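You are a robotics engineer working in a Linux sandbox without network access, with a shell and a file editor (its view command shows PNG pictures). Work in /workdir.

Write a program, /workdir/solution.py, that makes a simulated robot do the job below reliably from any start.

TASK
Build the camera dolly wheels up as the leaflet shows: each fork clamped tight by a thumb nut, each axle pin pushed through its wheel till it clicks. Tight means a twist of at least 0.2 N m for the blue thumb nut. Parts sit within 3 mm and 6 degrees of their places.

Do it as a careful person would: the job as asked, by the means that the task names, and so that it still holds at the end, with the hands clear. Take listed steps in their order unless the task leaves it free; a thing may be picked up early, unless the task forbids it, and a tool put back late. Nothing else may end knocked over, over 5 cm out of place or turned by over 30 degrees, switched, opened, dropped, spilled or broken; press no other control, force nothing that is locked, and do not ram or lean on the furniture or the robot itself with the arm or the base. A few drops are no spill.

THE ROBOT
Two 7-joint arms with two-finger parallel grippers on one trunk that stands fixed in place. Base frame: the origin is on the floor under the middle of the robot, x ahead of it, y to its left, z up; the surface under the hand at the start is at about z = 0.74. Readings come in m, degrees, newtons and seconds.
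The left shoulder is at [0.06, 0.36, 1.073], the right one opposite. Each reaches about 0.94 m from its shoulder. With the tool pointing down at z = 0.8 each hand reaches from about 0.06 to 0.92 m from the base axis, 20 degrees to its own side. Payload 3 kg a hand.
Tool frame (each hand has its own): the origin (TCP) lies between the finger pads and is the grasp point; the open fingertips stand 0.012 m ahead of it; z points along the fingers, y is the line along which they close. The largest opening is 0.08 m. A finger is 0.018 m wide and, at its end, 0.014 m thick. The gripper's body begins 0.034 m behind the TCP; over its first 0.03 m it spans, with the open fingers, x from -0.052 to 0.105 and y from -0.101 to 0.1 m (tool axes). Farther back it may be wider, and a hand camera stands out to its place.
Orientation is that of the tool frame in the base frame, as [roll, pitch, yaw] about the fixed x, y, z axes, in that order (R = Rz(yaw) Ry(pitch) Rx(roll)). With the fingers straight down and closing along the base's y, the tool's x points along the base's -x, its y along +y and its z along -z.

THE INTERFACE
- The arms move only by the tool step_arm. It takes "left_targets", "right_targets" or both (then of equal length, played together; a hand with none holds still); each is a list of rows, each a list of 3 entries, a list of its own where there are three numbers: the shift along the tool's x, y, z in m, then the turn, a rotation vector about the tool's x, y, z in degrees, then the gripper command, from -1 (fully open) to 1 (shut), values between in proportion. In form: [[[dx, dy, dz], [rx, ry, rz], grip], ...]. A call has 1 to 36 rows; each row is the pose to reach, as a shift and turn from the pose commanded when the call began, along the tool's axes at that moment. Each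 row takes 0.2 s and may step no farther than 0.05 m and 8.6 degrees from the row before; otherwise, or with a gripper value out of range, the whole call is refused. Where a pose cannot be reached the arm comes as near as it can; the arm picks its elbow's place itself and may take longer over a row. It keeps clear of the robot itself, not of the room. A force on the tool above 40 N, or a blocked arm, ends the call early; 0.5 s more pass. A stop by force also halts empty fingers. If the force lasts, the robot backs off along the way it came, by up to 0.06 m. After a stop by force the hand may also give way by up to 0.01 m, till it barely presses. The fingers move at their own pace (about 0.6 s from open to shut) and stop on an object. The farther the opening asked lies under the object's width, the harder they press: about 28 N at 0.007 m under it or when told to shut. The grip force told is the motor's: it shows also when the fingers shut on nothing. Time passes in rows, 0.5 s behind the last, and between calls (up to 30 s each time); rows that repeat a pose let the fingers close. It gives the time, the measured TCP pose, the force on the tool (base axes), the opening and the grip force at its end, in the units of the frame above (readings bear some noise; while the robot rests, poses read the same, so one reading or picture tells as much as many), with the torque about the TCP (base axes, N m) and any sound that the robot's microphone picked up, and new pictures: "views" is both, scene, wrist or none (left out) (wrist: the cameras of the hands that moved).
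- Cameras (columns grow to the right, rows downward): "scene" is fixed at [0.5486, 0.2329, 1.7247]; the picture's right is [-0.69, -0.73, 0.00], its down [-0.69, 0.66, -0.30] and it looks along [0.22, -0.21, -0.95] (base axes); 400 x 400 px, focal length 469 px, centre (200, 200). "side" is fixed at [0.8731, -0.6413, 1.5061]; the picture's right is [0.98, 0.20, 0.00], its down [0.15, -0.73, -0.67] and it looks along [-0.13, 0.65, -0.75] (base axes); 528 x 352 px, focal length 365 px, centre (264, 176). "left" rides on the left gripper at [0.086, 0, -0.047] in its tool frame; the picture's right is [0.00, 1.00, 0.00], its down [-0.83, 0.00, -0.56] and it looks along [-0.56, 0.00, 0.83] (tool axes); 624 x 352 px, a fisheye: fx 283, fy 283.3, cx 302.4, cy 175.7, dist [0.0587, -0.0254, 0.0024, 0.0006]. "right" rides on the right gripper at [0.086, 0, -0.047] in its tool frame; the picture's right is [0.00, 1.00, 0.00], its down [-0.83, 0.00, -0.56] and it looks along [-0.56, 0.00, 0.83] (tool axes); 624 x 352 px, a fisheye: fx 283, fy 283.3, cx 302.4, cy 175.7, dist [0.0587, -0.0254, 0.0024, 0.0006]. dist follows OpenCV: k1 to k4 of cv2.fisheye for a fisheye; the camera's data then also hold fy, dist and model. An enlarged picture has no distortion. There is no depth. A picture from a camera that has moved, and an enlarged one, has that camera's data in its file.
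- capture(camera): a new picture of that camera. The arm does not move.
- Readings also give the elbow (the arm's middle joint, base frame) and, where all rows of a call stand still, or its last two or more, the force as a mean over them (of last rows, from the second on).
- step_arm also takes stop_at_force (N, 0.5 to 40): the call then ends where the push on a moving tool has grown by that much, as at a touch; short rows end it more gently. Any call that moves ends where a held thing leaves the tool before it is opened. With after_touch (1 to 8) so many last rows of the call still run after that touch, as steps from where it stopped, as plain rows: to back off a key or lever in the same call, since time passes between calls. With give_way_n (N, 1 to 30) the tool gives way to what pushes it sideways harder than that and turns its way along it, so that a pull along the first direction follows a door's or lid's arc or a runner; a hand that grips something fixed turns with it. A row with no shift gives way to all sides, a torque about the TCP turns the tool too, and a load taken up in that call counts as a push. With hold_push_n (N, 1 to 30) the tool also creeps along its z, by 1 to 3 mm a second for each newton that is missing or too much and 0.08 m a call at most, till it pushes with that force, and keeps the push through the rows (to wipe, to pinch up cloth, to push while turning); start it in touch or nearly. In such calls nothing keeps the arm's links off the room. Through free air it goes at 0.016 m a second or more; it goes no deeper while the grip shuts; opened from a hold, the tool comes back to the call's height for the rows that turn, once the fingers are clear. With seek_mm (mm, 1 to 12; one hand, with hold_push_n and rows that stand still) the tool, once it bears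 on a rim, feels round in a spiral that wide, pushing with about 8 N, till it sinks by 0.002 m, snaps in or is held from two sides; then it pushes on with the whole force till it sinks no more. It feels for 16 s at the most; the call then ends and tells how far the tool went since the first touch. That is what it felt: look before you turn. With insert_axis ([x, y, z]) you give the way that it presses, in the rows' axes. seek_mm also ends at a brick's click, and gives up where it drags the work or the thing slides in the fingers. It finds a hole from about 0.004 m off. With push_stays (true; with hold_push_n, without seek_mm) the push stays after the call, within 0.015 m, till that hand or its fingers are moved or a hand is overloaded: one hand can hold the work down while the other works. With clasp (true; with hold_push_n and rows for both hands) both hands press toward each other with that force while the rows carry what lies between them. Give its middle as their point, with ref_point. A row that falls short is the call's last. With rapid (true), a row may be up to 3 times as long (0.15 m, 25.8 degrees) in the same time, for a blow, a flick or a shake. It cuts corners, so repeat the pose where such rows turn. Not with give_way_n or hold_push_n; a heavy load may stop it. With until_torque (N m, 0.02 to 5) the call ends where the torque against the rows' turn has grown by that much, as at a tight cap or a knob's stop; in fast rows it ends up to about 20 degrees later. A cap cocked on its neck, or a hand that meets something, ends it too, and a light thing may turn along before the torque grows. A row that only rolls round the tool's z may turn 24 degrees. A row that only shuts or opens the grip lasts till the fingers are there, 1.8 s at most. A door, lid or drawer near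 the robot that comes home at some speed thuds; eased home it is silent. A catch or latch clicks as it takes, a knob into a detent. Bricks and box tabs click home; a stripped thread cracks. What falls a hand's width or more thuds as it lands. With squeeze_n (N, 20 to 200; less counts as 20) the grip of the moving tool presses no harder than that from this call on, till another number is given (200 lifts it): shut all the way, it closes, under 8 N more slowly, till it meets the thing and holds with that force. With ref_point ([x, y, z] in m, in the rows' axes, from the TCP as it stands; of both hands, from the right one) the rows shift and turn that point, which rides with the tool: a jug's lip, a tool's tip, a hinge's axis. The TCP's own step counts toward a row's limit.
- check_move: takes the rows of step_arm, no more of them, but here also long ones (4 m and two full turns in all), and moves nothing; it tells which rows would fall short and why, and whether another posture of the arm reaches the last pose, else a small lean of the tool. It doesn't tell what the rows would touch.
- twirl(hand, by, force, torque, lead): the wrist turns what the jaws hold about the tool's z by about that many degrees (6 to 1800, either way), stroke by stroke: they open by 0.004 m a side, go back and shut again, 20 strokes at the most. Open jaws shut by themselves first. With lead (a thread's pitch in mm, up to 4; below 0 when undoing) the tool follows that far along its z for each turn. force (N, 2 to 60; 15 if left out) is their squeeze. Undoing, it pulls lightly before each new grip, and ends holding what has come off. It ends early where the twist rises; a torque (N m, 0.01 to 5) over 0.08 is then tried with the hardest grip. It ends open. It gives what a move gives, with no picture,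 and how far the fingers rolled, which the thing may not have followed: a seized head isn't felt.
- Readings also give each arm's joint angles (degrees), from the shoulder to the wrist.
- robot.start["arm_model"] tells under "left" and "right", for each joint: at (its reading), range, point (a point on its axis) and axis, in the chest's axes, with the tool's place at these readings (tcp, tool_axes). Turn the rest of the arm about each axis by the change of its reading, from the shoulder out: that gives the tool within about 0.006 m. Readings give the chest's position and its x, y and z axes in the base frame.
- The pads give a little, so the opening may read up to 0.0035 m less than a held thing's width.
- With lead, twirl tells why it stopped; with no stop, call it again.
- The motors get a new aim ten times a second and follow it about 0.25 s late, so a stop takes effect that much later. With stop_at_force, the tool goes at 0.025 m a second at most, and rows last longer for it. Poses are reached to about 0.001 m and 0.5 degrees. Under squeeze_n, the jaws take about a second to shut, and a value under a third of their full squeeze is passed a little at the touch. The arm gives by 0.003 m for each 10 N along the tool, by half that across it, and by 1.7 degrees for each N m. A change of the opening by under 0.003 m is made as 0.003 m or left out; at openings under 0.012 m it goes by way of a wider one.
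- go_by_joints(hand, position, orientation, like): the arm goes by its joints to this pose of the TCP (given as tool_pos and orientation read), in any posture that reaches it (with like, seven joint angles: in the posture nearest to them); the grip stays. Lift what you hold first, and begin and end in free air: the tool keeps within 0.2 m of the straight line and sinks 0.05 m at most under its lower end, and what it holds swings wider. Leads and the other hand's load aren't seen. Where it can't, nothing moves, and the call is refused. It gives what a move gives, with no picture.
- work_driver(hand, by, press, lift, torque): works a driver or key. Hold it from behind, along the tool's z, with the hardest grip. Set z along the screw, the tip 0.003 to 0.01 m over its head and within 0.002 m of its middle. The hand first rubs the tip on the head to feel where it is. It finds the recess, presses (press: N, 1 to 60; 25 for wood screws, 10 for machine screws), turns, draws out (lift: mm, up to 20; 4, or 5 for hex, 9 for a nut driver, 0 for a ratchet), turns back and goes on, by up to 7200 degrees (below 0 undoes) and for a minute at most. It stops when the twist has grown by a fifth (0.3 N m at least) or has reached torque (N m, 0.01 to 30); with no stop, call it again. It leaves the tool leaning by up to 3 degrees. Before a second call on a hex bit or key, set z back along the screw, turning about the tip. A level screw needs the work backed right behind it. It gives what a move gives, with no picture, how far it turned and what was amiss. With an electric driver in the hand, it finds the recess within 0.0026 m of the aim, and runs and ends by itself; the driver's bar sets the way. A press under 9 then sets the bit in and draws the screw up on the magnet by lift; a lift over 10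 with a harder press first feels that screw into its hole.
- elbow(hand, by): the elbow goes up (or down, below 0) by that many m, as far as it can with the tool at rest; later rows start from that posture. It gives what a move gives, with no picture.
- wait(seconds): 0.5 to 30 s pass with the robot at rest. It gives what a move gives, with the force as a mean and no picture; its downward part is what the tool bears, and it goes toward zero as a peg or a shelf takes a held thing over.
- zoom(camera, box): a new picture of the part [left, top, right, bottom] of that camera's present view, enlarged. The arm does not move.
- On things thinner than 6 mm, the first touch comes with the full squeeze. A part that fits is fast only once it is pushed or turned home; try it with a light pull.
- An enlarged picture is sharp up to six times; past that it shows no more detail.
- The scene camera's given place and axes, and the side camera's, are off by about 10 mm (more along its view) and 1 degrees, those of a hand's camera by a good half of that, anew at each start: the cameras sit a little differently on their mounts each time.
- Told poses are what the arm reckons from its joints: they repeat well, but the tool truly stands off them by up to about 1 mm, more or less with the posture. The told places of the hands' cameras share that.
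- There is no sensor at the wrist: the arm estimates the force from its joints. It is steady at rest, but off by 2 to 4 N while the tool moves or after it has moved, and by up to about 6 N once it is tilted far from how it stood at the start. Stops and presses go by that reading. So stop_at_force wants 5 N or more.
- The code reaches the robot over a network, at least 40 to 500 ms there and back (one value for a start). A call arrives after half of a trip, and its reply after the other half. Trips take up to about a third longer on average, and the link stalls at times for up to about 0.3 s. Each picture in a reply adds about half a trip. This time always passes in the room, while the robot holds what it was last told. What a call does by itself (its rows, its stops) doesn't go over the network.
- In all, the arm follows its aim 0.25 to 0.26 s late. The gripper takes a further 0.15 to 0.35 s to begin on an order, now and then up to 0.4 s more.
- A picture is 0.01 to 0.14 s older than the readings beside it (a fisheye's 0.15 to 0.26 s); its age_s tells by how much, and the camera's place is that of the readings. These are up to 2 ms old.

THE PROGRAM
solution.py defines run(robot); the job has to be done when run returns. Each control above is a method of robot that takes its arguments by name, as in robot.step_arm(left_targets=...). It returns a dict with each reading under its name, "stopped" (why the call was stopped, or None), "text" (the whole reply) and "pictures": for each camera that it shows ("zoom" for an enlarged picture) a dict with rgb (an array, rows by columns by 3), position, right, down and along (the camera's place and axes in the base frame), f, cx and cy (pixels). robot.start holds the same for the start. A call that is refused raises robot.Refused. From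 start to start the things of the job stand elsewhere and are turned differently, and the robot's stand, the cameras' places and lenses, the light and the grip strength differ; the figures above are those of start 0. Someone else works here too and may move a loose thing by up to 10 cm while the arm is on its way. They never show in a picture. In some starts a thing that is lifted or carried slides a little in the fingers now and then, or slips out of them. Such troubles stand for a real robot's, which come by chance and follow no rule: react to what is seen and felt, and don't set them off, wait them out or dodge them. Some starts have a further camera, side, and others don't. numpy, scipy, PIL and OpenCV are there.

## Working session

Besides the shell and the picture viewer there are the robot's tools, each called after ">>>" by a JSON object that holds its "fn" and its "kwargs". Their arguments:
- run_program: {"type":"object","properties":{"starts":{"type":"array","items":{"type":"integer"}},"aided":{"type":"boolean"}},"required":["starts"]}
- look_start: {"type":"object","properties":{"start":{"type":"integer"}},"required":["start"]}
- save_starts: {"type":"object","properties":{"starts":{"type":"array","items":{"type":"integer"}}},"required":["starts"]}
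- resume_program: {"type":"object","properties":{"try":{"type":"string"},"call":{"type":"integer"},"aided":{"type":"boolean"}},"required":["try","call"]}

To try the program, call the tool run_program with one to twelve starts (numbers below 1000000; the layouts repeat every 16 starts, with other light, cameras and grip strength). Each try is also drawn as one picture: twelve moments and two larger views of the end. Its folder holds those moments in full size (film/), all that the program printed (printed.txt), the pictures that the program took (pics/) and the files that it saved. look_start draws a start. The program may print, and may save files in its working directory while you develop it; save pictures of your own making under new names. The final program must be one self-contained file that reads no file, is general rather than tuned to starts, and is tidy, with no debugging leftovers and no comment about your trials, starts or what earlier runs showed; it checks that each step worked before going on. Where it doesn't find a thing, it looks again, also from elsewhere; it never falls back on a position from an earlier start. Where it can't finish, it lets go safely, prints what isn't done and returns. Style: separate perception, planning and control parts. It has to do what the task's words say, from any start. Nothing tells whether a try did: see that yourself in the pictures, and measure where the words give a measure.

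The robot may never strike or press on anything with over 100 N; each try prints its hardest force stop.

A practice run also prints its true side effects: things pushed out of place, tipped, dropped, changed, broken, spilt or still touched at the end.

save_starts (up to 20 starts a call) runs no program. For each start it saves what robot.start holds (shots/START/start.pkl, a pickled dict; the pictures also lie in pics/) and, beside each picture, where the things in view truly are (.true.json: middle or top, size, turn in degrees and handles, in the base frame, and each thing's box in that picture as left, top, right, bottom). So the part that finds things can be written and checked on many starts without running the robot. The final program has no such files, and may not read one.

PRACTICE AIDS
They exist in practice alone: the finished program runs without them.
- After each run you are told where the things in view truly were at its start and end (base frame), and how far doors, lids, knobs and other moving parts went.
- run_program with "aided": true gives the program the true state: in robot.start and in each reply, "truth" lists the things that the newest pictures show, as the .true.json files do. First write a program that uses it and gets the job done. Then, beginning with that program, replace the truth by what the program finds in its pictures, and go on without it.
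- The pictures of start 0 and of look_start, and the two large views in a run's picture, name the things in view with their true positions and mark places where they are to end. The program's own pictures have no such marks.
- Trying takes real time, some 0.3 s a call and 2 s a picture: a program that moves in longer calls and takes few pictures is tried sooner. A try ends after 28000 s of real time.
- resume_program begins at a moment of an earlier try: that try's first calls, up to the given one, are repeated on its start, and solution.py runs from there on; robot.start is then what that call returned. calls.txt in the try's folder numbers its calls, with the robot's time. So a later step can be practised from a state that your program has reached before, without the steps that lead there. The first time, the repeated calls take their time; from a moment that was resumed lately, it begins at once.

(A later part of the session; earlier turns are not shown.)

```bash
cd /workdir && wc -l src/*.py && cat src/00_head.py src/10_shapes.py
```

```text
  105 src/00_head.py
  233 src/10_shapes.py
  195 src/20_vision.py
  176 src/25_find.py
  152 src/30_planning.py
  183 src/32_grasps.py
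   73 src/35_drag.py
  139 src/40_control.py
  198 src/50_lookout.py
  337 src/60_job.py
 1791 total
"""Builds the camera dolly wheels up: forks, thumb nuts, wheels, axle pins, in the leaflet's order.

Lengths are in mm and angles in degrees; a pose is a 4 x 4 matrix in the robot's base frame.
The parts of this file: geometry, part shapes, perception, planning, control and the job itself.
"""
import copy
import itertools
from collections import deque, namedtuple
from contextlib import contextmanager
from functools import partial

import cv2
import numpy as np
from scipy.optimize import least_squares
from scipy.spatial.transform import Rotation

# ----------------------------------------------------------------------------------------------
# Geometry
# ----------------------------------------------------------------------------------------------

X, Y, Z = np.eye(3)


def pose(place=(0, 0, 0), yaw=0.0, rotation=None):
    result = np.eye(4)
    c, s = np.cos(np.radians(yaw)), np.sin(np.radians(yaw))
    result[:3, :3] = [[c, -s, 0], [s, c, 0], [0, 0, 1]] if rotation is None else rotation
    result[:3, 3] = place
    return result


def turn(vector):
    """The pose that turns by a rotation vector."""
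    return pose(rotation=cv2.Rodrigues(np.radians(np.asarray(vector, float)))[0])


def inverse(frame):
    return pose(-frame[:3, :3].T @ frame[:3, 3], rotation=frame[:3, :3].T)


def apply(frame, points):
    return np.asarray(points, float) @ frame[:3, :3].T + frame[:3, 3]


def shifted(frame, shift):
    """The pose moved along the base's axes."""
    return pose(shift) @ frame


def nudged(frame, step):
    """The pose moved by three shifts and three turns along its own axes."""
    return frame @ pose(step[:3]) @ turn(step[3:])


def difference(start, end):
    """The step that nudges one pose into the other."""
    between = inverse(start) @ end
    return np.r_[between[:3, 3], Rotation.from_matrix(between[:3, :3]).as_rotvec(degrees=True)]


def within(first, second, distance, angle):
    step = difference(first, second)
    return np.linalg.norm(step[:3]) < distance and np.linalg.norm(step[3:]) < angle


def bearing(vector):
    return np.degrees(np.arctan2(vector[1], vector[0]))


def yaw_of(frame):
    return bearing(frame[:3, 0])


def wrapped(angle):
    return (angle + 180.0) % 360.0 - 180.0


def unit(vectors):
    return vectors / (np.linalg.norm(vectors, axis=-1, keepdims=True) + 1e-12)


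def best_of(scored, default=None):
    """The entry whose first item is the highest."""
    return max(scored, key=lambda entry: entry[0], default=default)


def cheapest(costed):
    """The entry whose first item is the lowest, if there is any."""
    return min(costed, key=lambda entry: entry[0], default=None)


def tool_pose(place, heading, lean=0.0):
    """Fingers down, the hand's camera looking along the heading; lean tips the fingers that way."""
    return pose(place, heading) @ turn((0, -lean, 0)) @ pose(rotation=np.diag([-1.0, 1.0, -1.0]))


def heading_of(tool):
    return bearing(tool[:3, 1]) - 90.0


def lean_of(tool):
    """The angle between the fingers and straight down."""
    return np.degrees(np.arccos(np.clip(-tool[2, 2], -1, 1)))


# ----------------------------------------------------------------------------------------------
# Part shapes
# ----------------------------------------------------------------------------------------------

TABLE_Z = 740.0
DECK_HALF = (124.9, 89.7)
DECK_TOP = 8.0
STUD_AT = (50.0, 60.0)
STUD_RADIUS = 4.0
STUD_HEIGHT = 13.0
DOWEL_X = 27.0
WALLS = (40.0, 45.0, 65.0, 70.0)
SLOT_X = 55.0
FORK_TOP = 40.5
AXLE_Z = 32.0
NUT_SEAT_Z = 5.1
WHEEL_RADIUS = 25.1
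PIN_HEAD = 18.0
PIN_SHAFT = 36.0


class Shape:
    """A rigid part as a camera sees it: edges, the sides of turned bodies and the solids that hide them.

    A row of edges holds a point, its tangent, the normals of the two faces and whether the edge is sharp.
    A row of sides holds a point of the axis, the axis, the radius there and the slope of the profile.
    """

    def __init__(self, spacing):
        self.spacing = spacing
        self.edges = np.zeros((0, 13))
        self.sides = np.zeros((0, 9))
        self.boxes = []
        self.rods = []
        self._sketches = {}

    @property
    def points(self):
        return self.edges[:, :3]

    def _add(self, points, tangents, face_a, face_b, sharp):
        columns = np.broadcast_arrays(points, tangents, face_a, face_b)
        flags = np.full((len(points), 1), float(sharp))
        self.edges = np.vstack([self.edges, np.hstack([*columns, flags])])

    def _shares(self, length):
        count = max(1, int(round(length / self.spacing)))
        return (np.arange(count)[:, None] + 0.5) / count

    def edge(self, start, end, face_a, face_b):
        """A straight edge between two faces, given by their normals."""
        start, span = np.array(start, float), np.subtract(end, start)
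        points = start + span * self._shares(np.linalg.norm(span))
        self._add(points, unit(span), face_a, face_b, True)

    def turned(self, origin, axis, profile, count, sharp=(), sides=True):
        """A body of revolution with a profile of (height, radius), its inside on the axis's side.

        The rings listed as sharp are edges wherever they show; the others only on the skyline.
        """
        origin, profile = np.array(origin, float), np.array(profile, float)
        first = unit(np.cross(axis, Y))
        angles = 2 * np.pi * (np.arange(count)[:, None] + 0.5) / count
        radial = np.cos(angles) * first + np.sin(angles) * np.cross(axis, first)
        slopes = unit(np.diff(profile, axis=0))
        faces = [along * radial - outward * axis for along, outward in slopes]
        for k in range(1, len(profile) - 1):
            points = origin + profile[k, 0] * axis + profile[k, 1] * radial
            self._add(points, np.cross(axis, radial), faces[k - 1], faces[k], k in sharp)
        for low, high, slope in zip(profile[:-1], profile[1:], slopes):
            if sides and high[0] - low[0] > 1.5:
                for height, radius in low + (high - low) * self._shares(1.5 * np.linalg.norm(high - low)):
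                    self.sides = np.vstack([self.sides, np.r_[origin + height * axis, axis, radius, slope]])

    def ring(self, centre, axis, radius, count):
        """A circle on a flat face."""
        self.turned(centre, axis, [(0, radius + 1), (0, radius), (0, 0)], count, sharp=(1,))

    def around(self, point, radius):
        """What lies of this shape within a radius of a point."""
        piece = copy.copy(self)
        piece.edges, piece.sides = (rows[np.linalg.norm(rows[:, :3] - point, axis=1) < radius]
                                    for rows in (self.edges, self.sides))
        piece._sketches = {}
        return piece

    def outline(self, eye):
        """Points and tangents of the edges that show from a place in the part's own frame."""
        sight = unit(eye - self.points)
        facing = np.stack([(sight * self.edges[:, k:k + 3]).sum(1) for k in (6, 9)])
        shows = (facing.max(0) > 0.05) & ((self.edges[:, 12] > 0) | (facing.min(0) < 0.05))
        points, tangents = [self.points[shows]], [self.edges[shows, 3:6]]
        centre, axis = self.sides[:, :3], self.sides[:, 3:6]
        radius, along, outward = self.sides[:, 6:].T
        height = ((eye - centre) * axis).sum(1)
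        across = eye - centre - height[:, None] * axis
        cosine = (radius + height * outward / along) / (np.linalg.norm(across, axis=1) + 1e-9)
        grazed = np.abs(cosine) < 0.95
        sine = np.sqrt(1 - np.clip(cosine, -1, 1) ** 2)
        for sign in (-1, 1):
            radial = cosine[:, None] * unit(across) + sign * sine[:, None] * np.cross(axis, unit(across))
            points.append((centre + radius[:, None] * radial)[grazed])
            tangents.append((along[:, None] * axis + outward[:, None] * radial)[grazed])
        points, tangents = np.vstack(points), np.vstack(tangents)
        free = ~self.hides(points, eye, -0.6)
        return points[free], tangents[free]

    def sketch(self, eye):
        """A thinned outline from about that place, kept for the next time."""
        pitch = 2.0 ** np.round(np.log2(np.linalg.norm(eye) / 7))
        key = tuple(np.round(eye / pitch) * pitch)
        if key not in self._sketches:
            points, tangents = self.outline(np.array(key))
            stride = 1 + len(points) // 120
            self._sketches[key] = points[::stride].copy(), tangents[::stride].copy()
        return self._sketches[key]

    def hides(self, points, eye, margin):
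        """Which points lie behind the part's solids, these grown by the margin."""
        hidden = np.zeros(len(points), bool)
        rays = eye - points + 1e-9
        for low, high in self.boxes:
            enter, leave = (np.subtract(low, margin) - points) / rays, (np.add(high, margin) - points) / rays
            near, far = np.minimum(enter, leave).max(1), np.maximum(enter, leave).min(1)
            hidden |= (far > np.maximum(near, 0)) & (near < 1)
        for origin, axis, low, high, radius in self.rods:
            height, rise = (points - origin) @ axis, rays @ axis + 1e-9
            enter, leave = (low - margin - height) / rise, (high + margin - height) / rise
            near, far = np.maximum(np.minimum(enter, leave), 0), np.minimum(np.maximum(enter, leave), 1)
            offset, drift = points - origin - np.outer(height, axis), rays - np.outer(rise, axis)
            closest = np.clip(-(offset * drift).sum(1) / (drift * drift).sum(1), near, far)
            hidden |= (far > near) & (np.linalg.norm(offset + closest[:, None] * drift, axis=1) < radius + margin)
        return hidden


def deck_shape():
    """Origin under the middle, x along the long side."""
    shape, (long, short) = Shape(6.0), DECK_HALF
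    for sign, (z, face) in itertools.product((-1, 1), ((DECK_TOP - 0.7, Z), (0.3, -Z))):
        shape.edge((13 - long, sign * short, z), (long - 13, sign * short, z), face, sign * Y)
        shape.edge((sign * long, 13 - short, z), (sign * long, short - 13, z), face, sign * X)
    for radius in (8.4, 4.35):
        shape.ring((0, 0, DECK_TOP + 0.3), Z, radius, 20)
    shape.spacing = 2.5
    stud = [(0, 0), (0, STUD_RADIUS), (STUD_HEIGHT - 1, STUD_RADIUS), (STUD_HEIGHT, STUD_RADIUS - 1), (STUD_HEIGHT, 0)]
    dowel = [(0, 0), (0, 3), (2.7, 3), (4, 1.85), (4, 0)]
    for end, side in itertools.product((-1, 1), repeat=2):
        foot = np.array([end * STUD_AT[0], side * STUD_AT[1], DECK_TOP])
        shape.turned(foot, Z, stud, 14, sharp=(3,))
        shape.rods.append((foot, Z, 0, STUD_HEIGHT - 0.5, STUD_RADIUS))
        shape.turned(foot + end * DOWEL_X * X, Z, dowel, 10, sharp=(2, 3), sides=False)
    return shape


def fork_shape():
    """Origin under the stud's hole, x toward the walls."""
    shape, tail, plate_half, wall_half = Shape(3.0), -14.0, 19.0, 18.0
    for z, hole_z, end, face in ((4.0, 3.4, WALLS[0], Z), (0.25, 0.25, WALLS[-1], -Z)):
        shape.edge((tail, -plate_half, z), (tail, plate_half, z), face, -X)
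        for sign in (-1, 1):
            shape.edge((tail, sign * plate_half, z), (end, sign * plate_half, z), face, sign * Y)
        shape.ring((0, 0, hole_z), face, 4.15, 14)
        shape.ring((DOWEL_X, 0, hole_z), face, 3.2, 12)
    shape.edge((WALLS[-1], -plate_half, 0.25), (WALLS[-1], plate_half, 0.25), -Z, X)
    shape.boxes.append(((tail, -plate_half, 0), (WALLS[-1], plate_half, 3.4)))
    for x, face in zip(WALLS, (-X, X, -X, X)):
        shape.edge((x, -wall_half, FORK_TOP), (x, wall_half, FORK_TOP), Z, face)
        shape.ring((x, 0, AXLE_Z), face, 4.5, 12)
        for sign in (-1, 1):
            shape.edge((x, sign * wall_half, 15), (x, sign * wall_half, FORK_TOP), sign * Y, face)
    for inner, outer in (WALLS[:2], WALLS[2:]):
        shape.boxes.append(((inner, -wall_half, 0), (outer, wall_half, FORK_TOP)))
        for sign in (-1, 1):
            shape.edge((inner, sign * wall_half, FORK_TOP), (outer, sign * wall_half, FORK_TOP), Z, sign * Y)
    shape.boxes.append(((WALLS[1], -wall_half, 0), (WALLS[2], wall_half, 8)))
    return shape


def nut_shape():
    """Origin under the middle of its boss, z up."""
    shape = Shape(3.0)
    shape.turned((0, 0, 0), Z, [(0, 0), (0, 9), (4, 9)], 24, sharp=(1,))
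    shape.turned((0, 0, 0), Z, [(4, 0), (4, 12.7), (16, 12.7), (16, 0)], 32, sharp=(1, 2))
    for z, face in ((0, -Z), (16, Z)):
        shape.ring((0, 0, z), face, 4.25, 24)
    shape.rods += [(np.zeros(3), Z, 4, 16, 12.7), (np.zeros(3), Z, 0, 4, 9)]
    return shape


def wheel_shape():
    """Origin in the middle, x along the axle."""
    shape, flank = Shape(3.0), [(7.0, 24.55), (9.0, 22.4), (9.0, 0.0)]
    shape.turned((0, 0, 0), X, [(-x, radius) for x, radius in flank[::-1]] + [(0, WHEEL_RADIUS)] + flank, 48)
    for sign, (x, radius, count) in itertools.product((-1, 1), ((8.5, 16.0, 24), (9.0, 9.5, 16), (9.0, 5.0, 12))):
        shape.ring((sign * x, 0, 0), sign * X, radius, count)
    shape.rods.append((np.zeros(3), X, -8.3, 8.3, 23.3))
    return shape


def pin_shape():
    """Origin where the shaft leaves the head, x toward the head."""
    shape = Shape(2.5)
    head = [(0, 0), (0, 7), (1, 8), (PIN_HEAD - 1, 8), (PIN_HEAD, 7), (PIN_HEAD, 0)]
    shape.turned((0, 0, 0), X, head, 24, sharp=(1,))
    shape.turned((0, 0, 0), X, [(-PIN_SHAFT, 0), (-PIN_SHAFT, 1), (5.5 - PIN_SHAFT, 3), (0, 3)], 8)
    shape.rods.append((np.zeros(3), X, 0, PIN_HEAD, 8))
    return shape


def gripper_shape(opening):
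    """The fingers and the gripper's body, in the tool frame."""
    shape = Shape(1.0)
    sections = ((0, 14.5, -6, 12), (3, 21, -14, -6), (5, 27, -34, -14))
    for sign, (near, far, top, bottom) in itertools.product((-1, 1), sections):
        low, high = sorted(sign * (opening / 2 + y) for y in (near, far))
        shape.boxes.append(((-9, low, top), (9, high, bottom)))
    shape.boxes.append(((-22, -100, -90), (22, 100, -34)))
    return shape


SHAPES = {"deck": deck_shape(), "fork": fork_shape(), "nut": nut_shape(), "wheel": wheel_shape(), "pin": pin_shape()}
MIDDLES = {"deck": (0, 0, 8), "fork": (28, 0, 15), "nut": (0, 0, 10), "wheel": (0, 0, 0), "pin": (-9, 0, 0)}
RADII = {"deck": 150.0, "fork": 48.0, "nut": 15.0, "wheel": 27.0, "pin": 28.0}


def middle(kind, frame):
    return apply(frame, MIDDLES[kind])


def lowest(kind, frame):
    return apply(frame, SHAPES[kind].points)[:, 2].min()
```

```bash
cd /workdir && cat src/20_vision.py src/25_find.py
```

```text
# ----------------------------------------------------------------------------------------------
# Perception: laying a shape on the edges of a picture
# ----------------------------------------------------------------------------------------------

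# How far each of a pose's six axes may stray in a fit.
RESTING = (30.0, 30.0, 0.3, 0.1, 0.1, 30.0)
LEVEL = (30.0, 30.0, 10.0, 1.0, 1.0, 30.0)
FREE = (20.0, 20.0, 20.0, 15.0, 15.0, 15.0)

DIRECTIONS = 8


def lens_project(lens, local):
    """Pixels of points given in a camera's own frame."""
    if "dist" not in lens:
        return local[..., :2] / np.maximum(local[..., 2:], 1.0) * lens["f"] + (lens["cx"], lens["cy"])
    off_axis = np.linalg.norm(local[..., :2], axis=-1, keepdims=True) + 1e-9
    angle = np.arctan2(off_axis, local[..., 2:])
    bent = angle * (1 + sum(k * angle ** (2 * n + 2) for n, k in enumerate(lens["dist"])))
    return local[..., :2] / off_axis * bent * (lens["f"], lens["fy"]) + (lens["cx"], lens["cy"])


class View:
    """A hand camera's picture, with the tool's pose, the camera's mount and what may hide a part."""

    def __init__(self, picture, tool, mount, opening):
        self.lens, self.rgb, self.tool = picture, picture["rgb"], tool
        self.remount(mount)
        self.blockers = [(gripper_shape(opening), tool)]
        smooth = cv2.GaussianBlur(self.rgb.astype(np.float32), (0, 0), 0.8)
        red, green, blue = cv2.split(np.log(smooth + 14.0))
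        tone = cv2.merge([(red + green + blue) / 3, 0.9 * (red - green), 0.9 * (blue - green)])
        self.slopes = [cv2.Sobel(tone, cv2.CV_32F, *order, scale=1 / 8) for order in ((1, 0), (0, 1))]
        self.grain = 0.002 + float(np.median(np.sqrt((self.slopes[0] ** 2 + self.slopes[1] ** 2).sum(2))))
        red, green, blue = cv2.split(np.log(smooth + 6.0))
        self.colours = {"nut": (blue - red > 0.5) & (blue - green > 0.15) & (green - red > 0.08),
                        "wheel": (green - red > 0.25) & (green - blue > 0.12),
                        "pin": (red - green > 0.55) & (red - green > 2.2 * (green - blue))}
        self._maps = {}

    def remount(self, mount):
        self.camera = self.tool @ mount
        self._to_camera = inverse(self.camera)

    def behind(self, things):
        """The same view, knowing that these things hide what lies behind them."""
        view = copy.copy(self)
        view.blockers = self.blockers + [(SHAPES[kind], frame) for kind, frame in things]
        return view

    def without(self, things):
        """The same view with the edges and the colour of these things wiped, so that they pass for no other."""
        view = self.behind(things)
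        kept = np.ones(self.rgb.shape[:2], np.uint8)
        view.colours = {kind: mask.astype(np.uint8) for kind, mask in self.colours.items()}
        for kind, frame in things:
            pixels = np.rint(self.outline(SHAPES[kind], frame, blocked=False)[1]).astype(np.int32)
            for pixel in pixels.tolist():
                cv2.circle(kept, pixel, int(1.5 + 1.8 * self.scale(frame[:3, 3])), 0, -1)
            if kind in view.colours:
                cv2.fillConvexPoly(view.colours[kind], cv2.convexHull(pixels), 0)
        view.colours = {kind: mask * kept for kind, mask in view.colours.items()}
        view.slopes, view._maps = [slope * kept[..., None] for slope in self.slopes], {}
        return view

    def project(self, points):
        return lens_project(self.lens, apply(self._to_camera, points))

    def inside(self, pixels, border=3):
        return ((pixels >= border) & (pixels < np.array(self.rgb.shape[1::-1]) - border)).all(-1)

    def scale(self, point):
        """Pixels per mm near a point."""
        return self.lens["f"] / np.linalg.norm(point - self.camera[:3, 3])

    def on_plane(self, pixels, height):
        """Where the rays of pixels meet a level plane."""
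        flat = (np.asarray(pixels, float) - (self.lens["cx"], self.lens["cy"])) / self.lens["f"]
        rays, eye = np.c_[flat, np.ones(len(flat))] @ self.camera[:3, :3].T, self.camera[:3, 3]
        return eye + rays * (height - eye[2]) / np.minimum(rays[:, 2:], -0.05)

    def unblocked(self, points):
        free = np.ones(len(points), bool)
        for shape, frame in self.blockers:
            back = inverse(frame)
            free &= ~shape.hides(apply(back, points), apply(back, self.camera[:3, 3]), 0.4)
        return free

    def outline(self, shape, frame, rough=False, blocked=True):
        """The shape's edge points that show, in its own frame, with their pixels and normals."""
        eye = apply(inverse(frame), self.camera[:3, 3])
        points, tangents = shape.sketch(eye) if rough else shape.outline(eye)
        world = apply(frame, points)
        pixels = self.project(world)
        run = self.project(apply(frame, points + tangents)) - pixels
        keep = np.linalg.norm(run, axis=1) > 0.25 * self.scale(frame[:3, 3])
        if blocked:
            keep &= self.inside(pixels) & self.unblocked(world)
        return points[keep], pixels[keep], unit(run[keep])[:, ::-1] * (1, -1)

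    def edge_maps(self, slack):
        """For each direction, how clearly an edge lies across it within so many pixels."""
        if slack not in self._maps:
            angles = np.pi * np.arange(DIRECTIONS) / DIRECTIONS
            xx, xy, yy = ((a * b).sum(2) for a, b in itertools.combinations_with_replacement(self.slopes, 2))
            across = [np.sqrt(np.abs(c * c * xx + 2 * c * s * xy + s * s * yy)).astype(np.float32)
                      for c, s in zip(np.cos(angles), np.sin(angles))]
            disc = cv2.getStructuringElement(cv2.MORPH_ELLIPSE, (2 * slack + 1,) * 2)
            maps = []
            for k in range(DIRECTIONS):
                clear = np.maximum(across[k] - 1.3 * across[k - DIRECTIONS // 2], 0) ** 2
                maps.append(cv2.blur(cv2.dilate(clear / (clear + (3 * self.grain) ** 2), disc), (3, 3)))
            maps = np.array(maps) - 0.5 * np.mean(maps, axis=0)
            maps[:, [0, -1], :] = maps[:, :, [0, -1]] = 0.1
            self._maps[slack] = maps
        return self._maps[slack]

    def nearest_edges(self, pixels, normals, span):
        """For each pixel the offset along its normal to the likeliest edge, and that edge's clearness."""
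        steps = np.arange(-np.ceil(span) - 1, np.ceil(span) + 1.1, 0.5)
        spots = (pixels[:, None] + steps[:, None] * normals[:, None]).astype(np.float32)
        sx, sy = (cv2.remap(slope, spots, None, cv2.INTER_CUBIC, borderMode=cv2.BORDER_REPLICATE)
                  for slope in self.slopes)
        nx, ny = normals[:, 0, None, None], normals[:, 1, None, None]
        across, along = np.linalg.norm(sx * nx + sy * ny, axis=2), np.linalg.norm(sx * ny - sy * nx, axis=2)
        before, centre, after = across[:, :-2], across[:, 1:-1], across[:, 2:]
        clear = np.maximum(centre - along[:, 1:-1], 0) * ((centre >= before) & (centre > after))
        merit = np.sqrt(clear) * np.exp(-0.5 * (steps[1:-1] / (0.7 * span)) ** 2)
        best = np.arange(len(pixels)), merit.argmax(1)
        fraction = (before - after)[best] / (2 * (before - 2 * centre + after)[best] - 1e-9)
        clearness = clear[best] ** 2 / (clear[best] ** 2 + (2.5 * self.grain) ** 2)
        return steps[1:-1][best[1]] + 0.5 * np.clip(fraction, -1, 1), clearness


def best_shift(view, shape, frame, axes, half, step, blocked=True):
    """The score and the pose of the shape's best shift along two axes, on a grid."""
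    points, pixels, normals = view.outline(shape, frame, rough=True, blocked=blocked)
    world = apply(frame, points)
    if view.inside(pixels).sum() < 12:
        return -1.0, frame
    maps = view.edge_maps(max(1, int(round(0.5 * step * view.scale(frame[:3, 3])))))
    line = np.arange(-(half // step), half // step + 1) * step
    shifts = np.stack(np.meshgrid(line, line), axis=-1).reshape(-1, 2)
    rates = np.stack([view.project(world + axis) - pixels for axis in axes], axis=-1)
    columns, rows = np.rint(pixels[..., None] + rates @ shifts.T).astype(int).transpose(1, 0, 2)
    bins = np.rint(np.arctan2(normals[:, 1], normals[:, 0]) / np.pi * DIRECTIONS).astype(int) % DIRECTIONS
    scores = maps[bins[:, None], rows.clip(0, maps.shape[1] - 1), columns.clip(0, maps.shape[2] - 1)].mean(0)
    return scores.max(), shifted(frame, shifts[scores.argmax()] @ np.array(axes))


def leaders(scored, count, same=partial(within, distance=5.0, angle=11.0)):
    """The best few of the scored poses that differ from one another."""
    best = []
    for score, frame in sorted(scored, key=lambda entry: -entry[0]):
        if not any(same(frame, other) for _, other in best):
            best.append((score, frame))
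            if len(best) == count:
                break
    return best


def edge_equations(view, shape, frame, span):
    """Weighted rows and right sides that tie a step of the pose to the edges seen."""
    points, pixels, normals = view.outline(shape, frame)
    if len(points) < 8:
        return np.zeros((0, 6)), np.zeros(0)
    scale = view.scale(frame[:3, 3])
    span = max(span * scale, 1.5)
    offsets, clearness = view.nearest_edges(pixels, normals, span)
    pull = np.stack([((view.project(apply(frame, points + 0.1 * axis)) - pixels) * normals).sum(1) / 0.1
                     for axis in (X, Y, Z)], axis=1)
    weights = np.sqrt(clearness / (1 + (offsets / (0.4 * span)) ** 2) ** 2) / max(0.6 * scale, 1.5)
    return np.hstack([pull, np.radians(np.cross(points, pull))]) * weights[:, None], offsets * weights


def support(view, shape, frame):
    """The share of the shape's outline that edges in the picture bear out."""
    _, pixels, normals = view.outline(shape, frame)
    if len(pixels) < 20:
        return 0.0
    slack = max(0.45 * view.scale(frame[:3, 3]), 0.9)
    offsets, clearness = view.nearest_edges(pixels, normals, 1.5 * slack)
    return float(np.mean(clearness * np.exp(-0.5 * (offsets / slack) ** 4)))


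def fit(view, shape, start, spread, spans=(2.5, 2.0, 1.5, 1.0, 0.8, 0.6, 0.6)):
    """The support and the pose that lays the outline on edges, sought within ever smaller spans."""
    frame, spread = start, np.array(spread, float)
    for span in spans:
        rows, sides = edge_equations(view, shape, frame, span)
        rows, sides = np.vstack([rows, np.diag(1 / spread)]), np.r_[sides, difference(frame, start) / spread]
        frame = nudged(frame, np.linalg.lstsq(rows, sides, rcond=None)[0])
    return support(view, shape, frame), frame


# ----------------------------------------------------------------------------------------------
# Perception: finding parts in a view
# ----------------------------------------------------------------------------------------------

WORK_AREA = ((545.0, -520.0), (965.0, 460.0))
TILE = 44.0

# How well an outline must be borne out for a glimpse, a sighting and a plain sighting.
GLIMPSED = 0.33
SEEN = 0.42
PLAIN = 0.65

# Heights over the table and turns of things as they are laid out; rolls and pitches of fallen ones.
REST_Z = {"deck": 0.0, "fork": 0.0, "nut": 0.0, "wheel": 31.0, "pin": 15.5}
YAWS = {"deck": range(0, 180, 4), "fork": range(0, 360, 10), "nut": [0], "wheel": range(0, 180, 10),
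        "pin": range(0, 360, 12)}
TILTS = {"fork": [*itertools.product((-20, 0, 20), (-15, 0, 15)), (45, 0), (-45, 0), (0, 35), (0, -35),
                  (90, 0), (-90, 0), (0, 90), (180, 0), (180, -34)],
         "nut": [(0, pitch) for pitch in (0, 25, 55, 90, 120, 155, 180)],
         "wheel": [(0, pitch) for pitch in (0, 20, 45, 70, 90)],
         "pin": [(0, pitch) for pitch in (-50, -25, -5, 15, 45, 90)]}

COLOUR_SPOTS = {"nut": [(9 * c, 9 * s, z) for c, s in ((1, 0), (0, 1), (-1, 0), (0, -1)) for z in (7, 10, 13)],
                "wheel": [(x, 22 * np.sin(a), 22 * np.cos(a)) for x in (-5, 5) for a in np.arange(10) * np.pi / 5],
                "pin": [(x, y, z) for x in (4, 9, 14) for y in (-3, 3) for z in (-3, 3)]}
FORK_TAIL = SHAPES["fork"].around((0, 0, 0), 38.0)
IN_FINGERS = {"fork": (0.7, 10, 10, 15, 0.7, 0.7), "nut": (10, 0.7, 10, 0.7, 15, 0.01),
              "wheel": (0.7, 10, 10, 0.01, 0.7, 0.7), "pin": (10, 0.7, 10, 0.01, 15, 0.7)}

NOMINAL_MOUNT = pose((86.0, 0.0, -47.5), rotation=np.column_stack(
    [Y, unit(np.array([-0.8275, 0, -0.5615])), unit(np.array([-0.5615, 0, 0.8275]))]))
MOUNT_SPREAD = np.array([6.0, 6.0, 6.0, 0.7, 0.7, 0.7])


def overlap(kind, first, second):
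    """Whether two poses are too near for two parts of a kind."""
    return np.linalg.norm(middle(kind, first) - middle(kind, second)) < 0.5 * RADII[kind] + 12


def in_work_area(places):
    return np.all((places[..., :2] >= WORK_AREA[0]) & (places[..., :2] <= WORK_AREA[1]), axis=-1)


def at_rest(kind, frame):
    """The pose of a thing that lies there as it is laid out."""
    return pose((*frame[:2, 3], TABLE_Z + REST_Z[kind]), yaw_of(frame))


def is_at_rest(kind, frame):
    return np.abs(difference(frame, at_rest(kind, frame))).max() < 0.6


def shows_colour(view, kind, frame):
    """Whether a part shows its kind's colour there, if it has one."""
    if kind not in COLOUR_SPOTS:
        return True
    pixels = view.project(apply(frame, COLOUR_SPOTS[kind]))
    columns, rows = pixels[view.inside(pixels)].astype(int).T
    return view.colours[kind][rows, columns].sum() > 0.2 * len(pixels)


def shown_share(view, kind, frame):
    """How much of a part's outline lies in the picture, hidden by nothing."""
    whole, shown = (len(view.outline(SHAPES[kind], frame, True, blocked)[0]) for blocked in (False, True))
    return shown / max(whole, 1)


def tiles(view, kind):
    """Places of the work area, a tile apart, that the view shows and where a part of this kind may lie."""
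    if kind in COLOUR_SPOTS:
        pixels = np.argwhere(view.colours[kind][::2, ::2])[:, ::-1] * 2
        spots = np.vstack([view.on_plane(pixels, TABLE_Z + height) for height in (10, 35)])
        cells, counts = np.unique(np.round(spots[in_work_area(spots), :2] / TILE), axis=0, return_counts=True)
        return cells[counts >= 8] * TILE
    places = np.array(list(itertools.product(*(np.arange(low, high, TILE) for low, high in zip(*WORK_AREA)))))
    pixels = view.project(np.c_[places, np.full(len(places), TABLE_Z)])
    return places[view.inside(pixels, border=110 if kind == "deck" else 25)]


def rest_lies(kind):
    """The poses of a thing as it is laid out, its middle over the origin."""
    centred = pose(np.multiply(MIDDLES[kind], (-1, -1, 0)))
    return [pose((TABLE_Z + REST_Z[kind]) * Z, yaw) @ centred for yaw in YAWS[kind]]


def fallen_lies(kind):
    """The poses of a part that has fallen on the table or on something low, its middle over the origin."""
    tilts = [turn(pitch * Y) @ turn(roll * X) @ pose(np.negative(MIDDLES[kind])) for roll, pitch in TILTS[kind]]
    heights = (6,) if kind == "fork" else (3, 22)
    return [pose((TABLE_Z + height - lowest(kind, tilt)) * Z, yaw) @ tilt
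            for tilt in tilts for height in heights for yaw in range(0, 360, 12)]


def matches(view, kind, places, lies, spread, count):
    """Scored poses of parts of a kind that lie near these places in one of these ways, best first."""
    shape, found = SHAPES[kind], []
    scored = [best_shift(view, shape, shifted(lie, (*place, 0)), (X, Y), 0.56 * TILE, 3.5, blocked=False)
              for place in places for lie in lies]
    for _, start in leaders(scored, 3 * count):
        score, frame = fit(view, shape, start, spread, (4, 3, 3, 2.5, 2, 1.5, 1, 1))
        if kind == "fork":
            score = min(score, 1.4 * support(view, FORK_TAIL, frame))
        if (in_work_area(middle(kind, frame)) and -12 < lowest(kind, frame) - TABLE_Z < 60
                and shows_colour(view, kind, frame) and shown_share(view, kind, frame) > 0.6):
            found.append((score, frame))
    return leaders(found, count, partial(overlap, kind))


def detect(view, kind, spread=RESTING, count=5):
    """Scored poses of the things of a kind that lie as they are laid out, best first."""
    return matches(view, kind, tiles(view, kind), rest_lies(kind), spread, count)


def detect_stray(view, kind, known, spot):
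    """Scored poses of a part that is none of the known things, however it lies near a spot."""
    known = [(other, *fit(view, SHAPES[other], frame, LEVEL)) for other, frame in known
             if view.inside(view.project(middle(other, frame)), border=-80)]
    view = view.without([(other, frame) for other, score, frame in known if score >= GLIMPSED])
    found, places = detect(view, kind, count=2), tiles(view, kind)
    if kind == "fork":
        if found and found[0][0] >= PLAIN + 0.1:
            return found
        places = places[np.linalg.norm(places - spot[:2], axis=1) < 105]
    fallen = matches(view, kind, places, fallen_lies(kind), FREE, 8)
    return found + [(score - 0.04, frame) for score, frame in fallen]


def relocate(view, shape, frame, pivot, spread=RESTING, slack=14.0):
    """The support and the pose of a thing near where it is expected, maybe turned a little about a pivot."""
    best = fit(view, shape, frame, spread)
    if best[0] < PLAIN:
        starts = [pose(pivot, yaw) @ pose(-pivot) @ frame for yaw in range(-15, 16, 3)]
        scored = [best_shift(view, shape, start, (X, Y), slack, 1.5) for start in starts]
        best = best_of([best] + [fit(view, shape, start, spread) for _, start in leaders(scored, 3)])
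    return best


def held_pose(view, kind, frame):
    """The support and the pose of a part in the fingers, where it may have slid and swung."""
    shape = SHAPES[kind]
    best = fit(view, shape, frame, IN_FINGERS[kind])
    if best[0] < PLAIN:
        swings = [0] if kind == "wheel" else range(-30, 31, 5)
        starts = [view.tool @ turn(swing * Y) @ inverse(view.tool) @ frame for swing in swings]
        scored = [best_shift(view, shape, start, view.tool[:3, [0, 2]].T, 14.0, 1.5) for start in starts]
        best = best_of([best] + [fit(view, shape, start, IN_FINGERS[kind]) for _, start in leaders(scored, 4)])
    return best


def along_its_way(view, kind, seat, axis, length):
    """The support of a part that lies somewhere along an axis from a seat, and its step from that seat."""
    spread = np.r_[0.7 + 5 * np.abs(axis), np.ones(3)]
    score, frame = best_of(fit(view, SHAPES[kind], seat @ pose(way * axis), spread, (1.5, 1.2, 0.8, 0.6, 0.6))
                           for way in np.arange(0, length + 1, 2.0))
    return score * shows_colour(view, kind, frame), difference(seat, frame)


def solve_mount(sightings):
    """The camera's mount, the pose of a fork on the table that it saw from several sides, and the misfit."""
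    marks = [(view, *view.outline(SHAPES["fork"], frame, rough=True)[:2], view.scale(frame[:3, 3]))
             for view, frame in sightings]
    first = sightings[0][1]

    def poses(step):
        return nudged(NOMINAL_MOUNT, step[:6]), pose((*step[6:8], TABLE_Z), step[8])

    def misfits(step):
        mount, fork = poses(step)
        errors = [(lens_project(view.lens, apply(inverse(view.tool @ mount) @ fork, points)) - pixels).ravel() / scale
                  for view, points, pixels, scale in marks]
        return np.concatenate([0.6 * step[:6] / MOUNT_SPREAD] + errors)

    result = least_squares(misfits, np.r_[np.zeros(6), first[:2, 3], yaw_of(first)])
    return *poses(result.x), np.sqrt(np.mean(result.fun ** 2))
```

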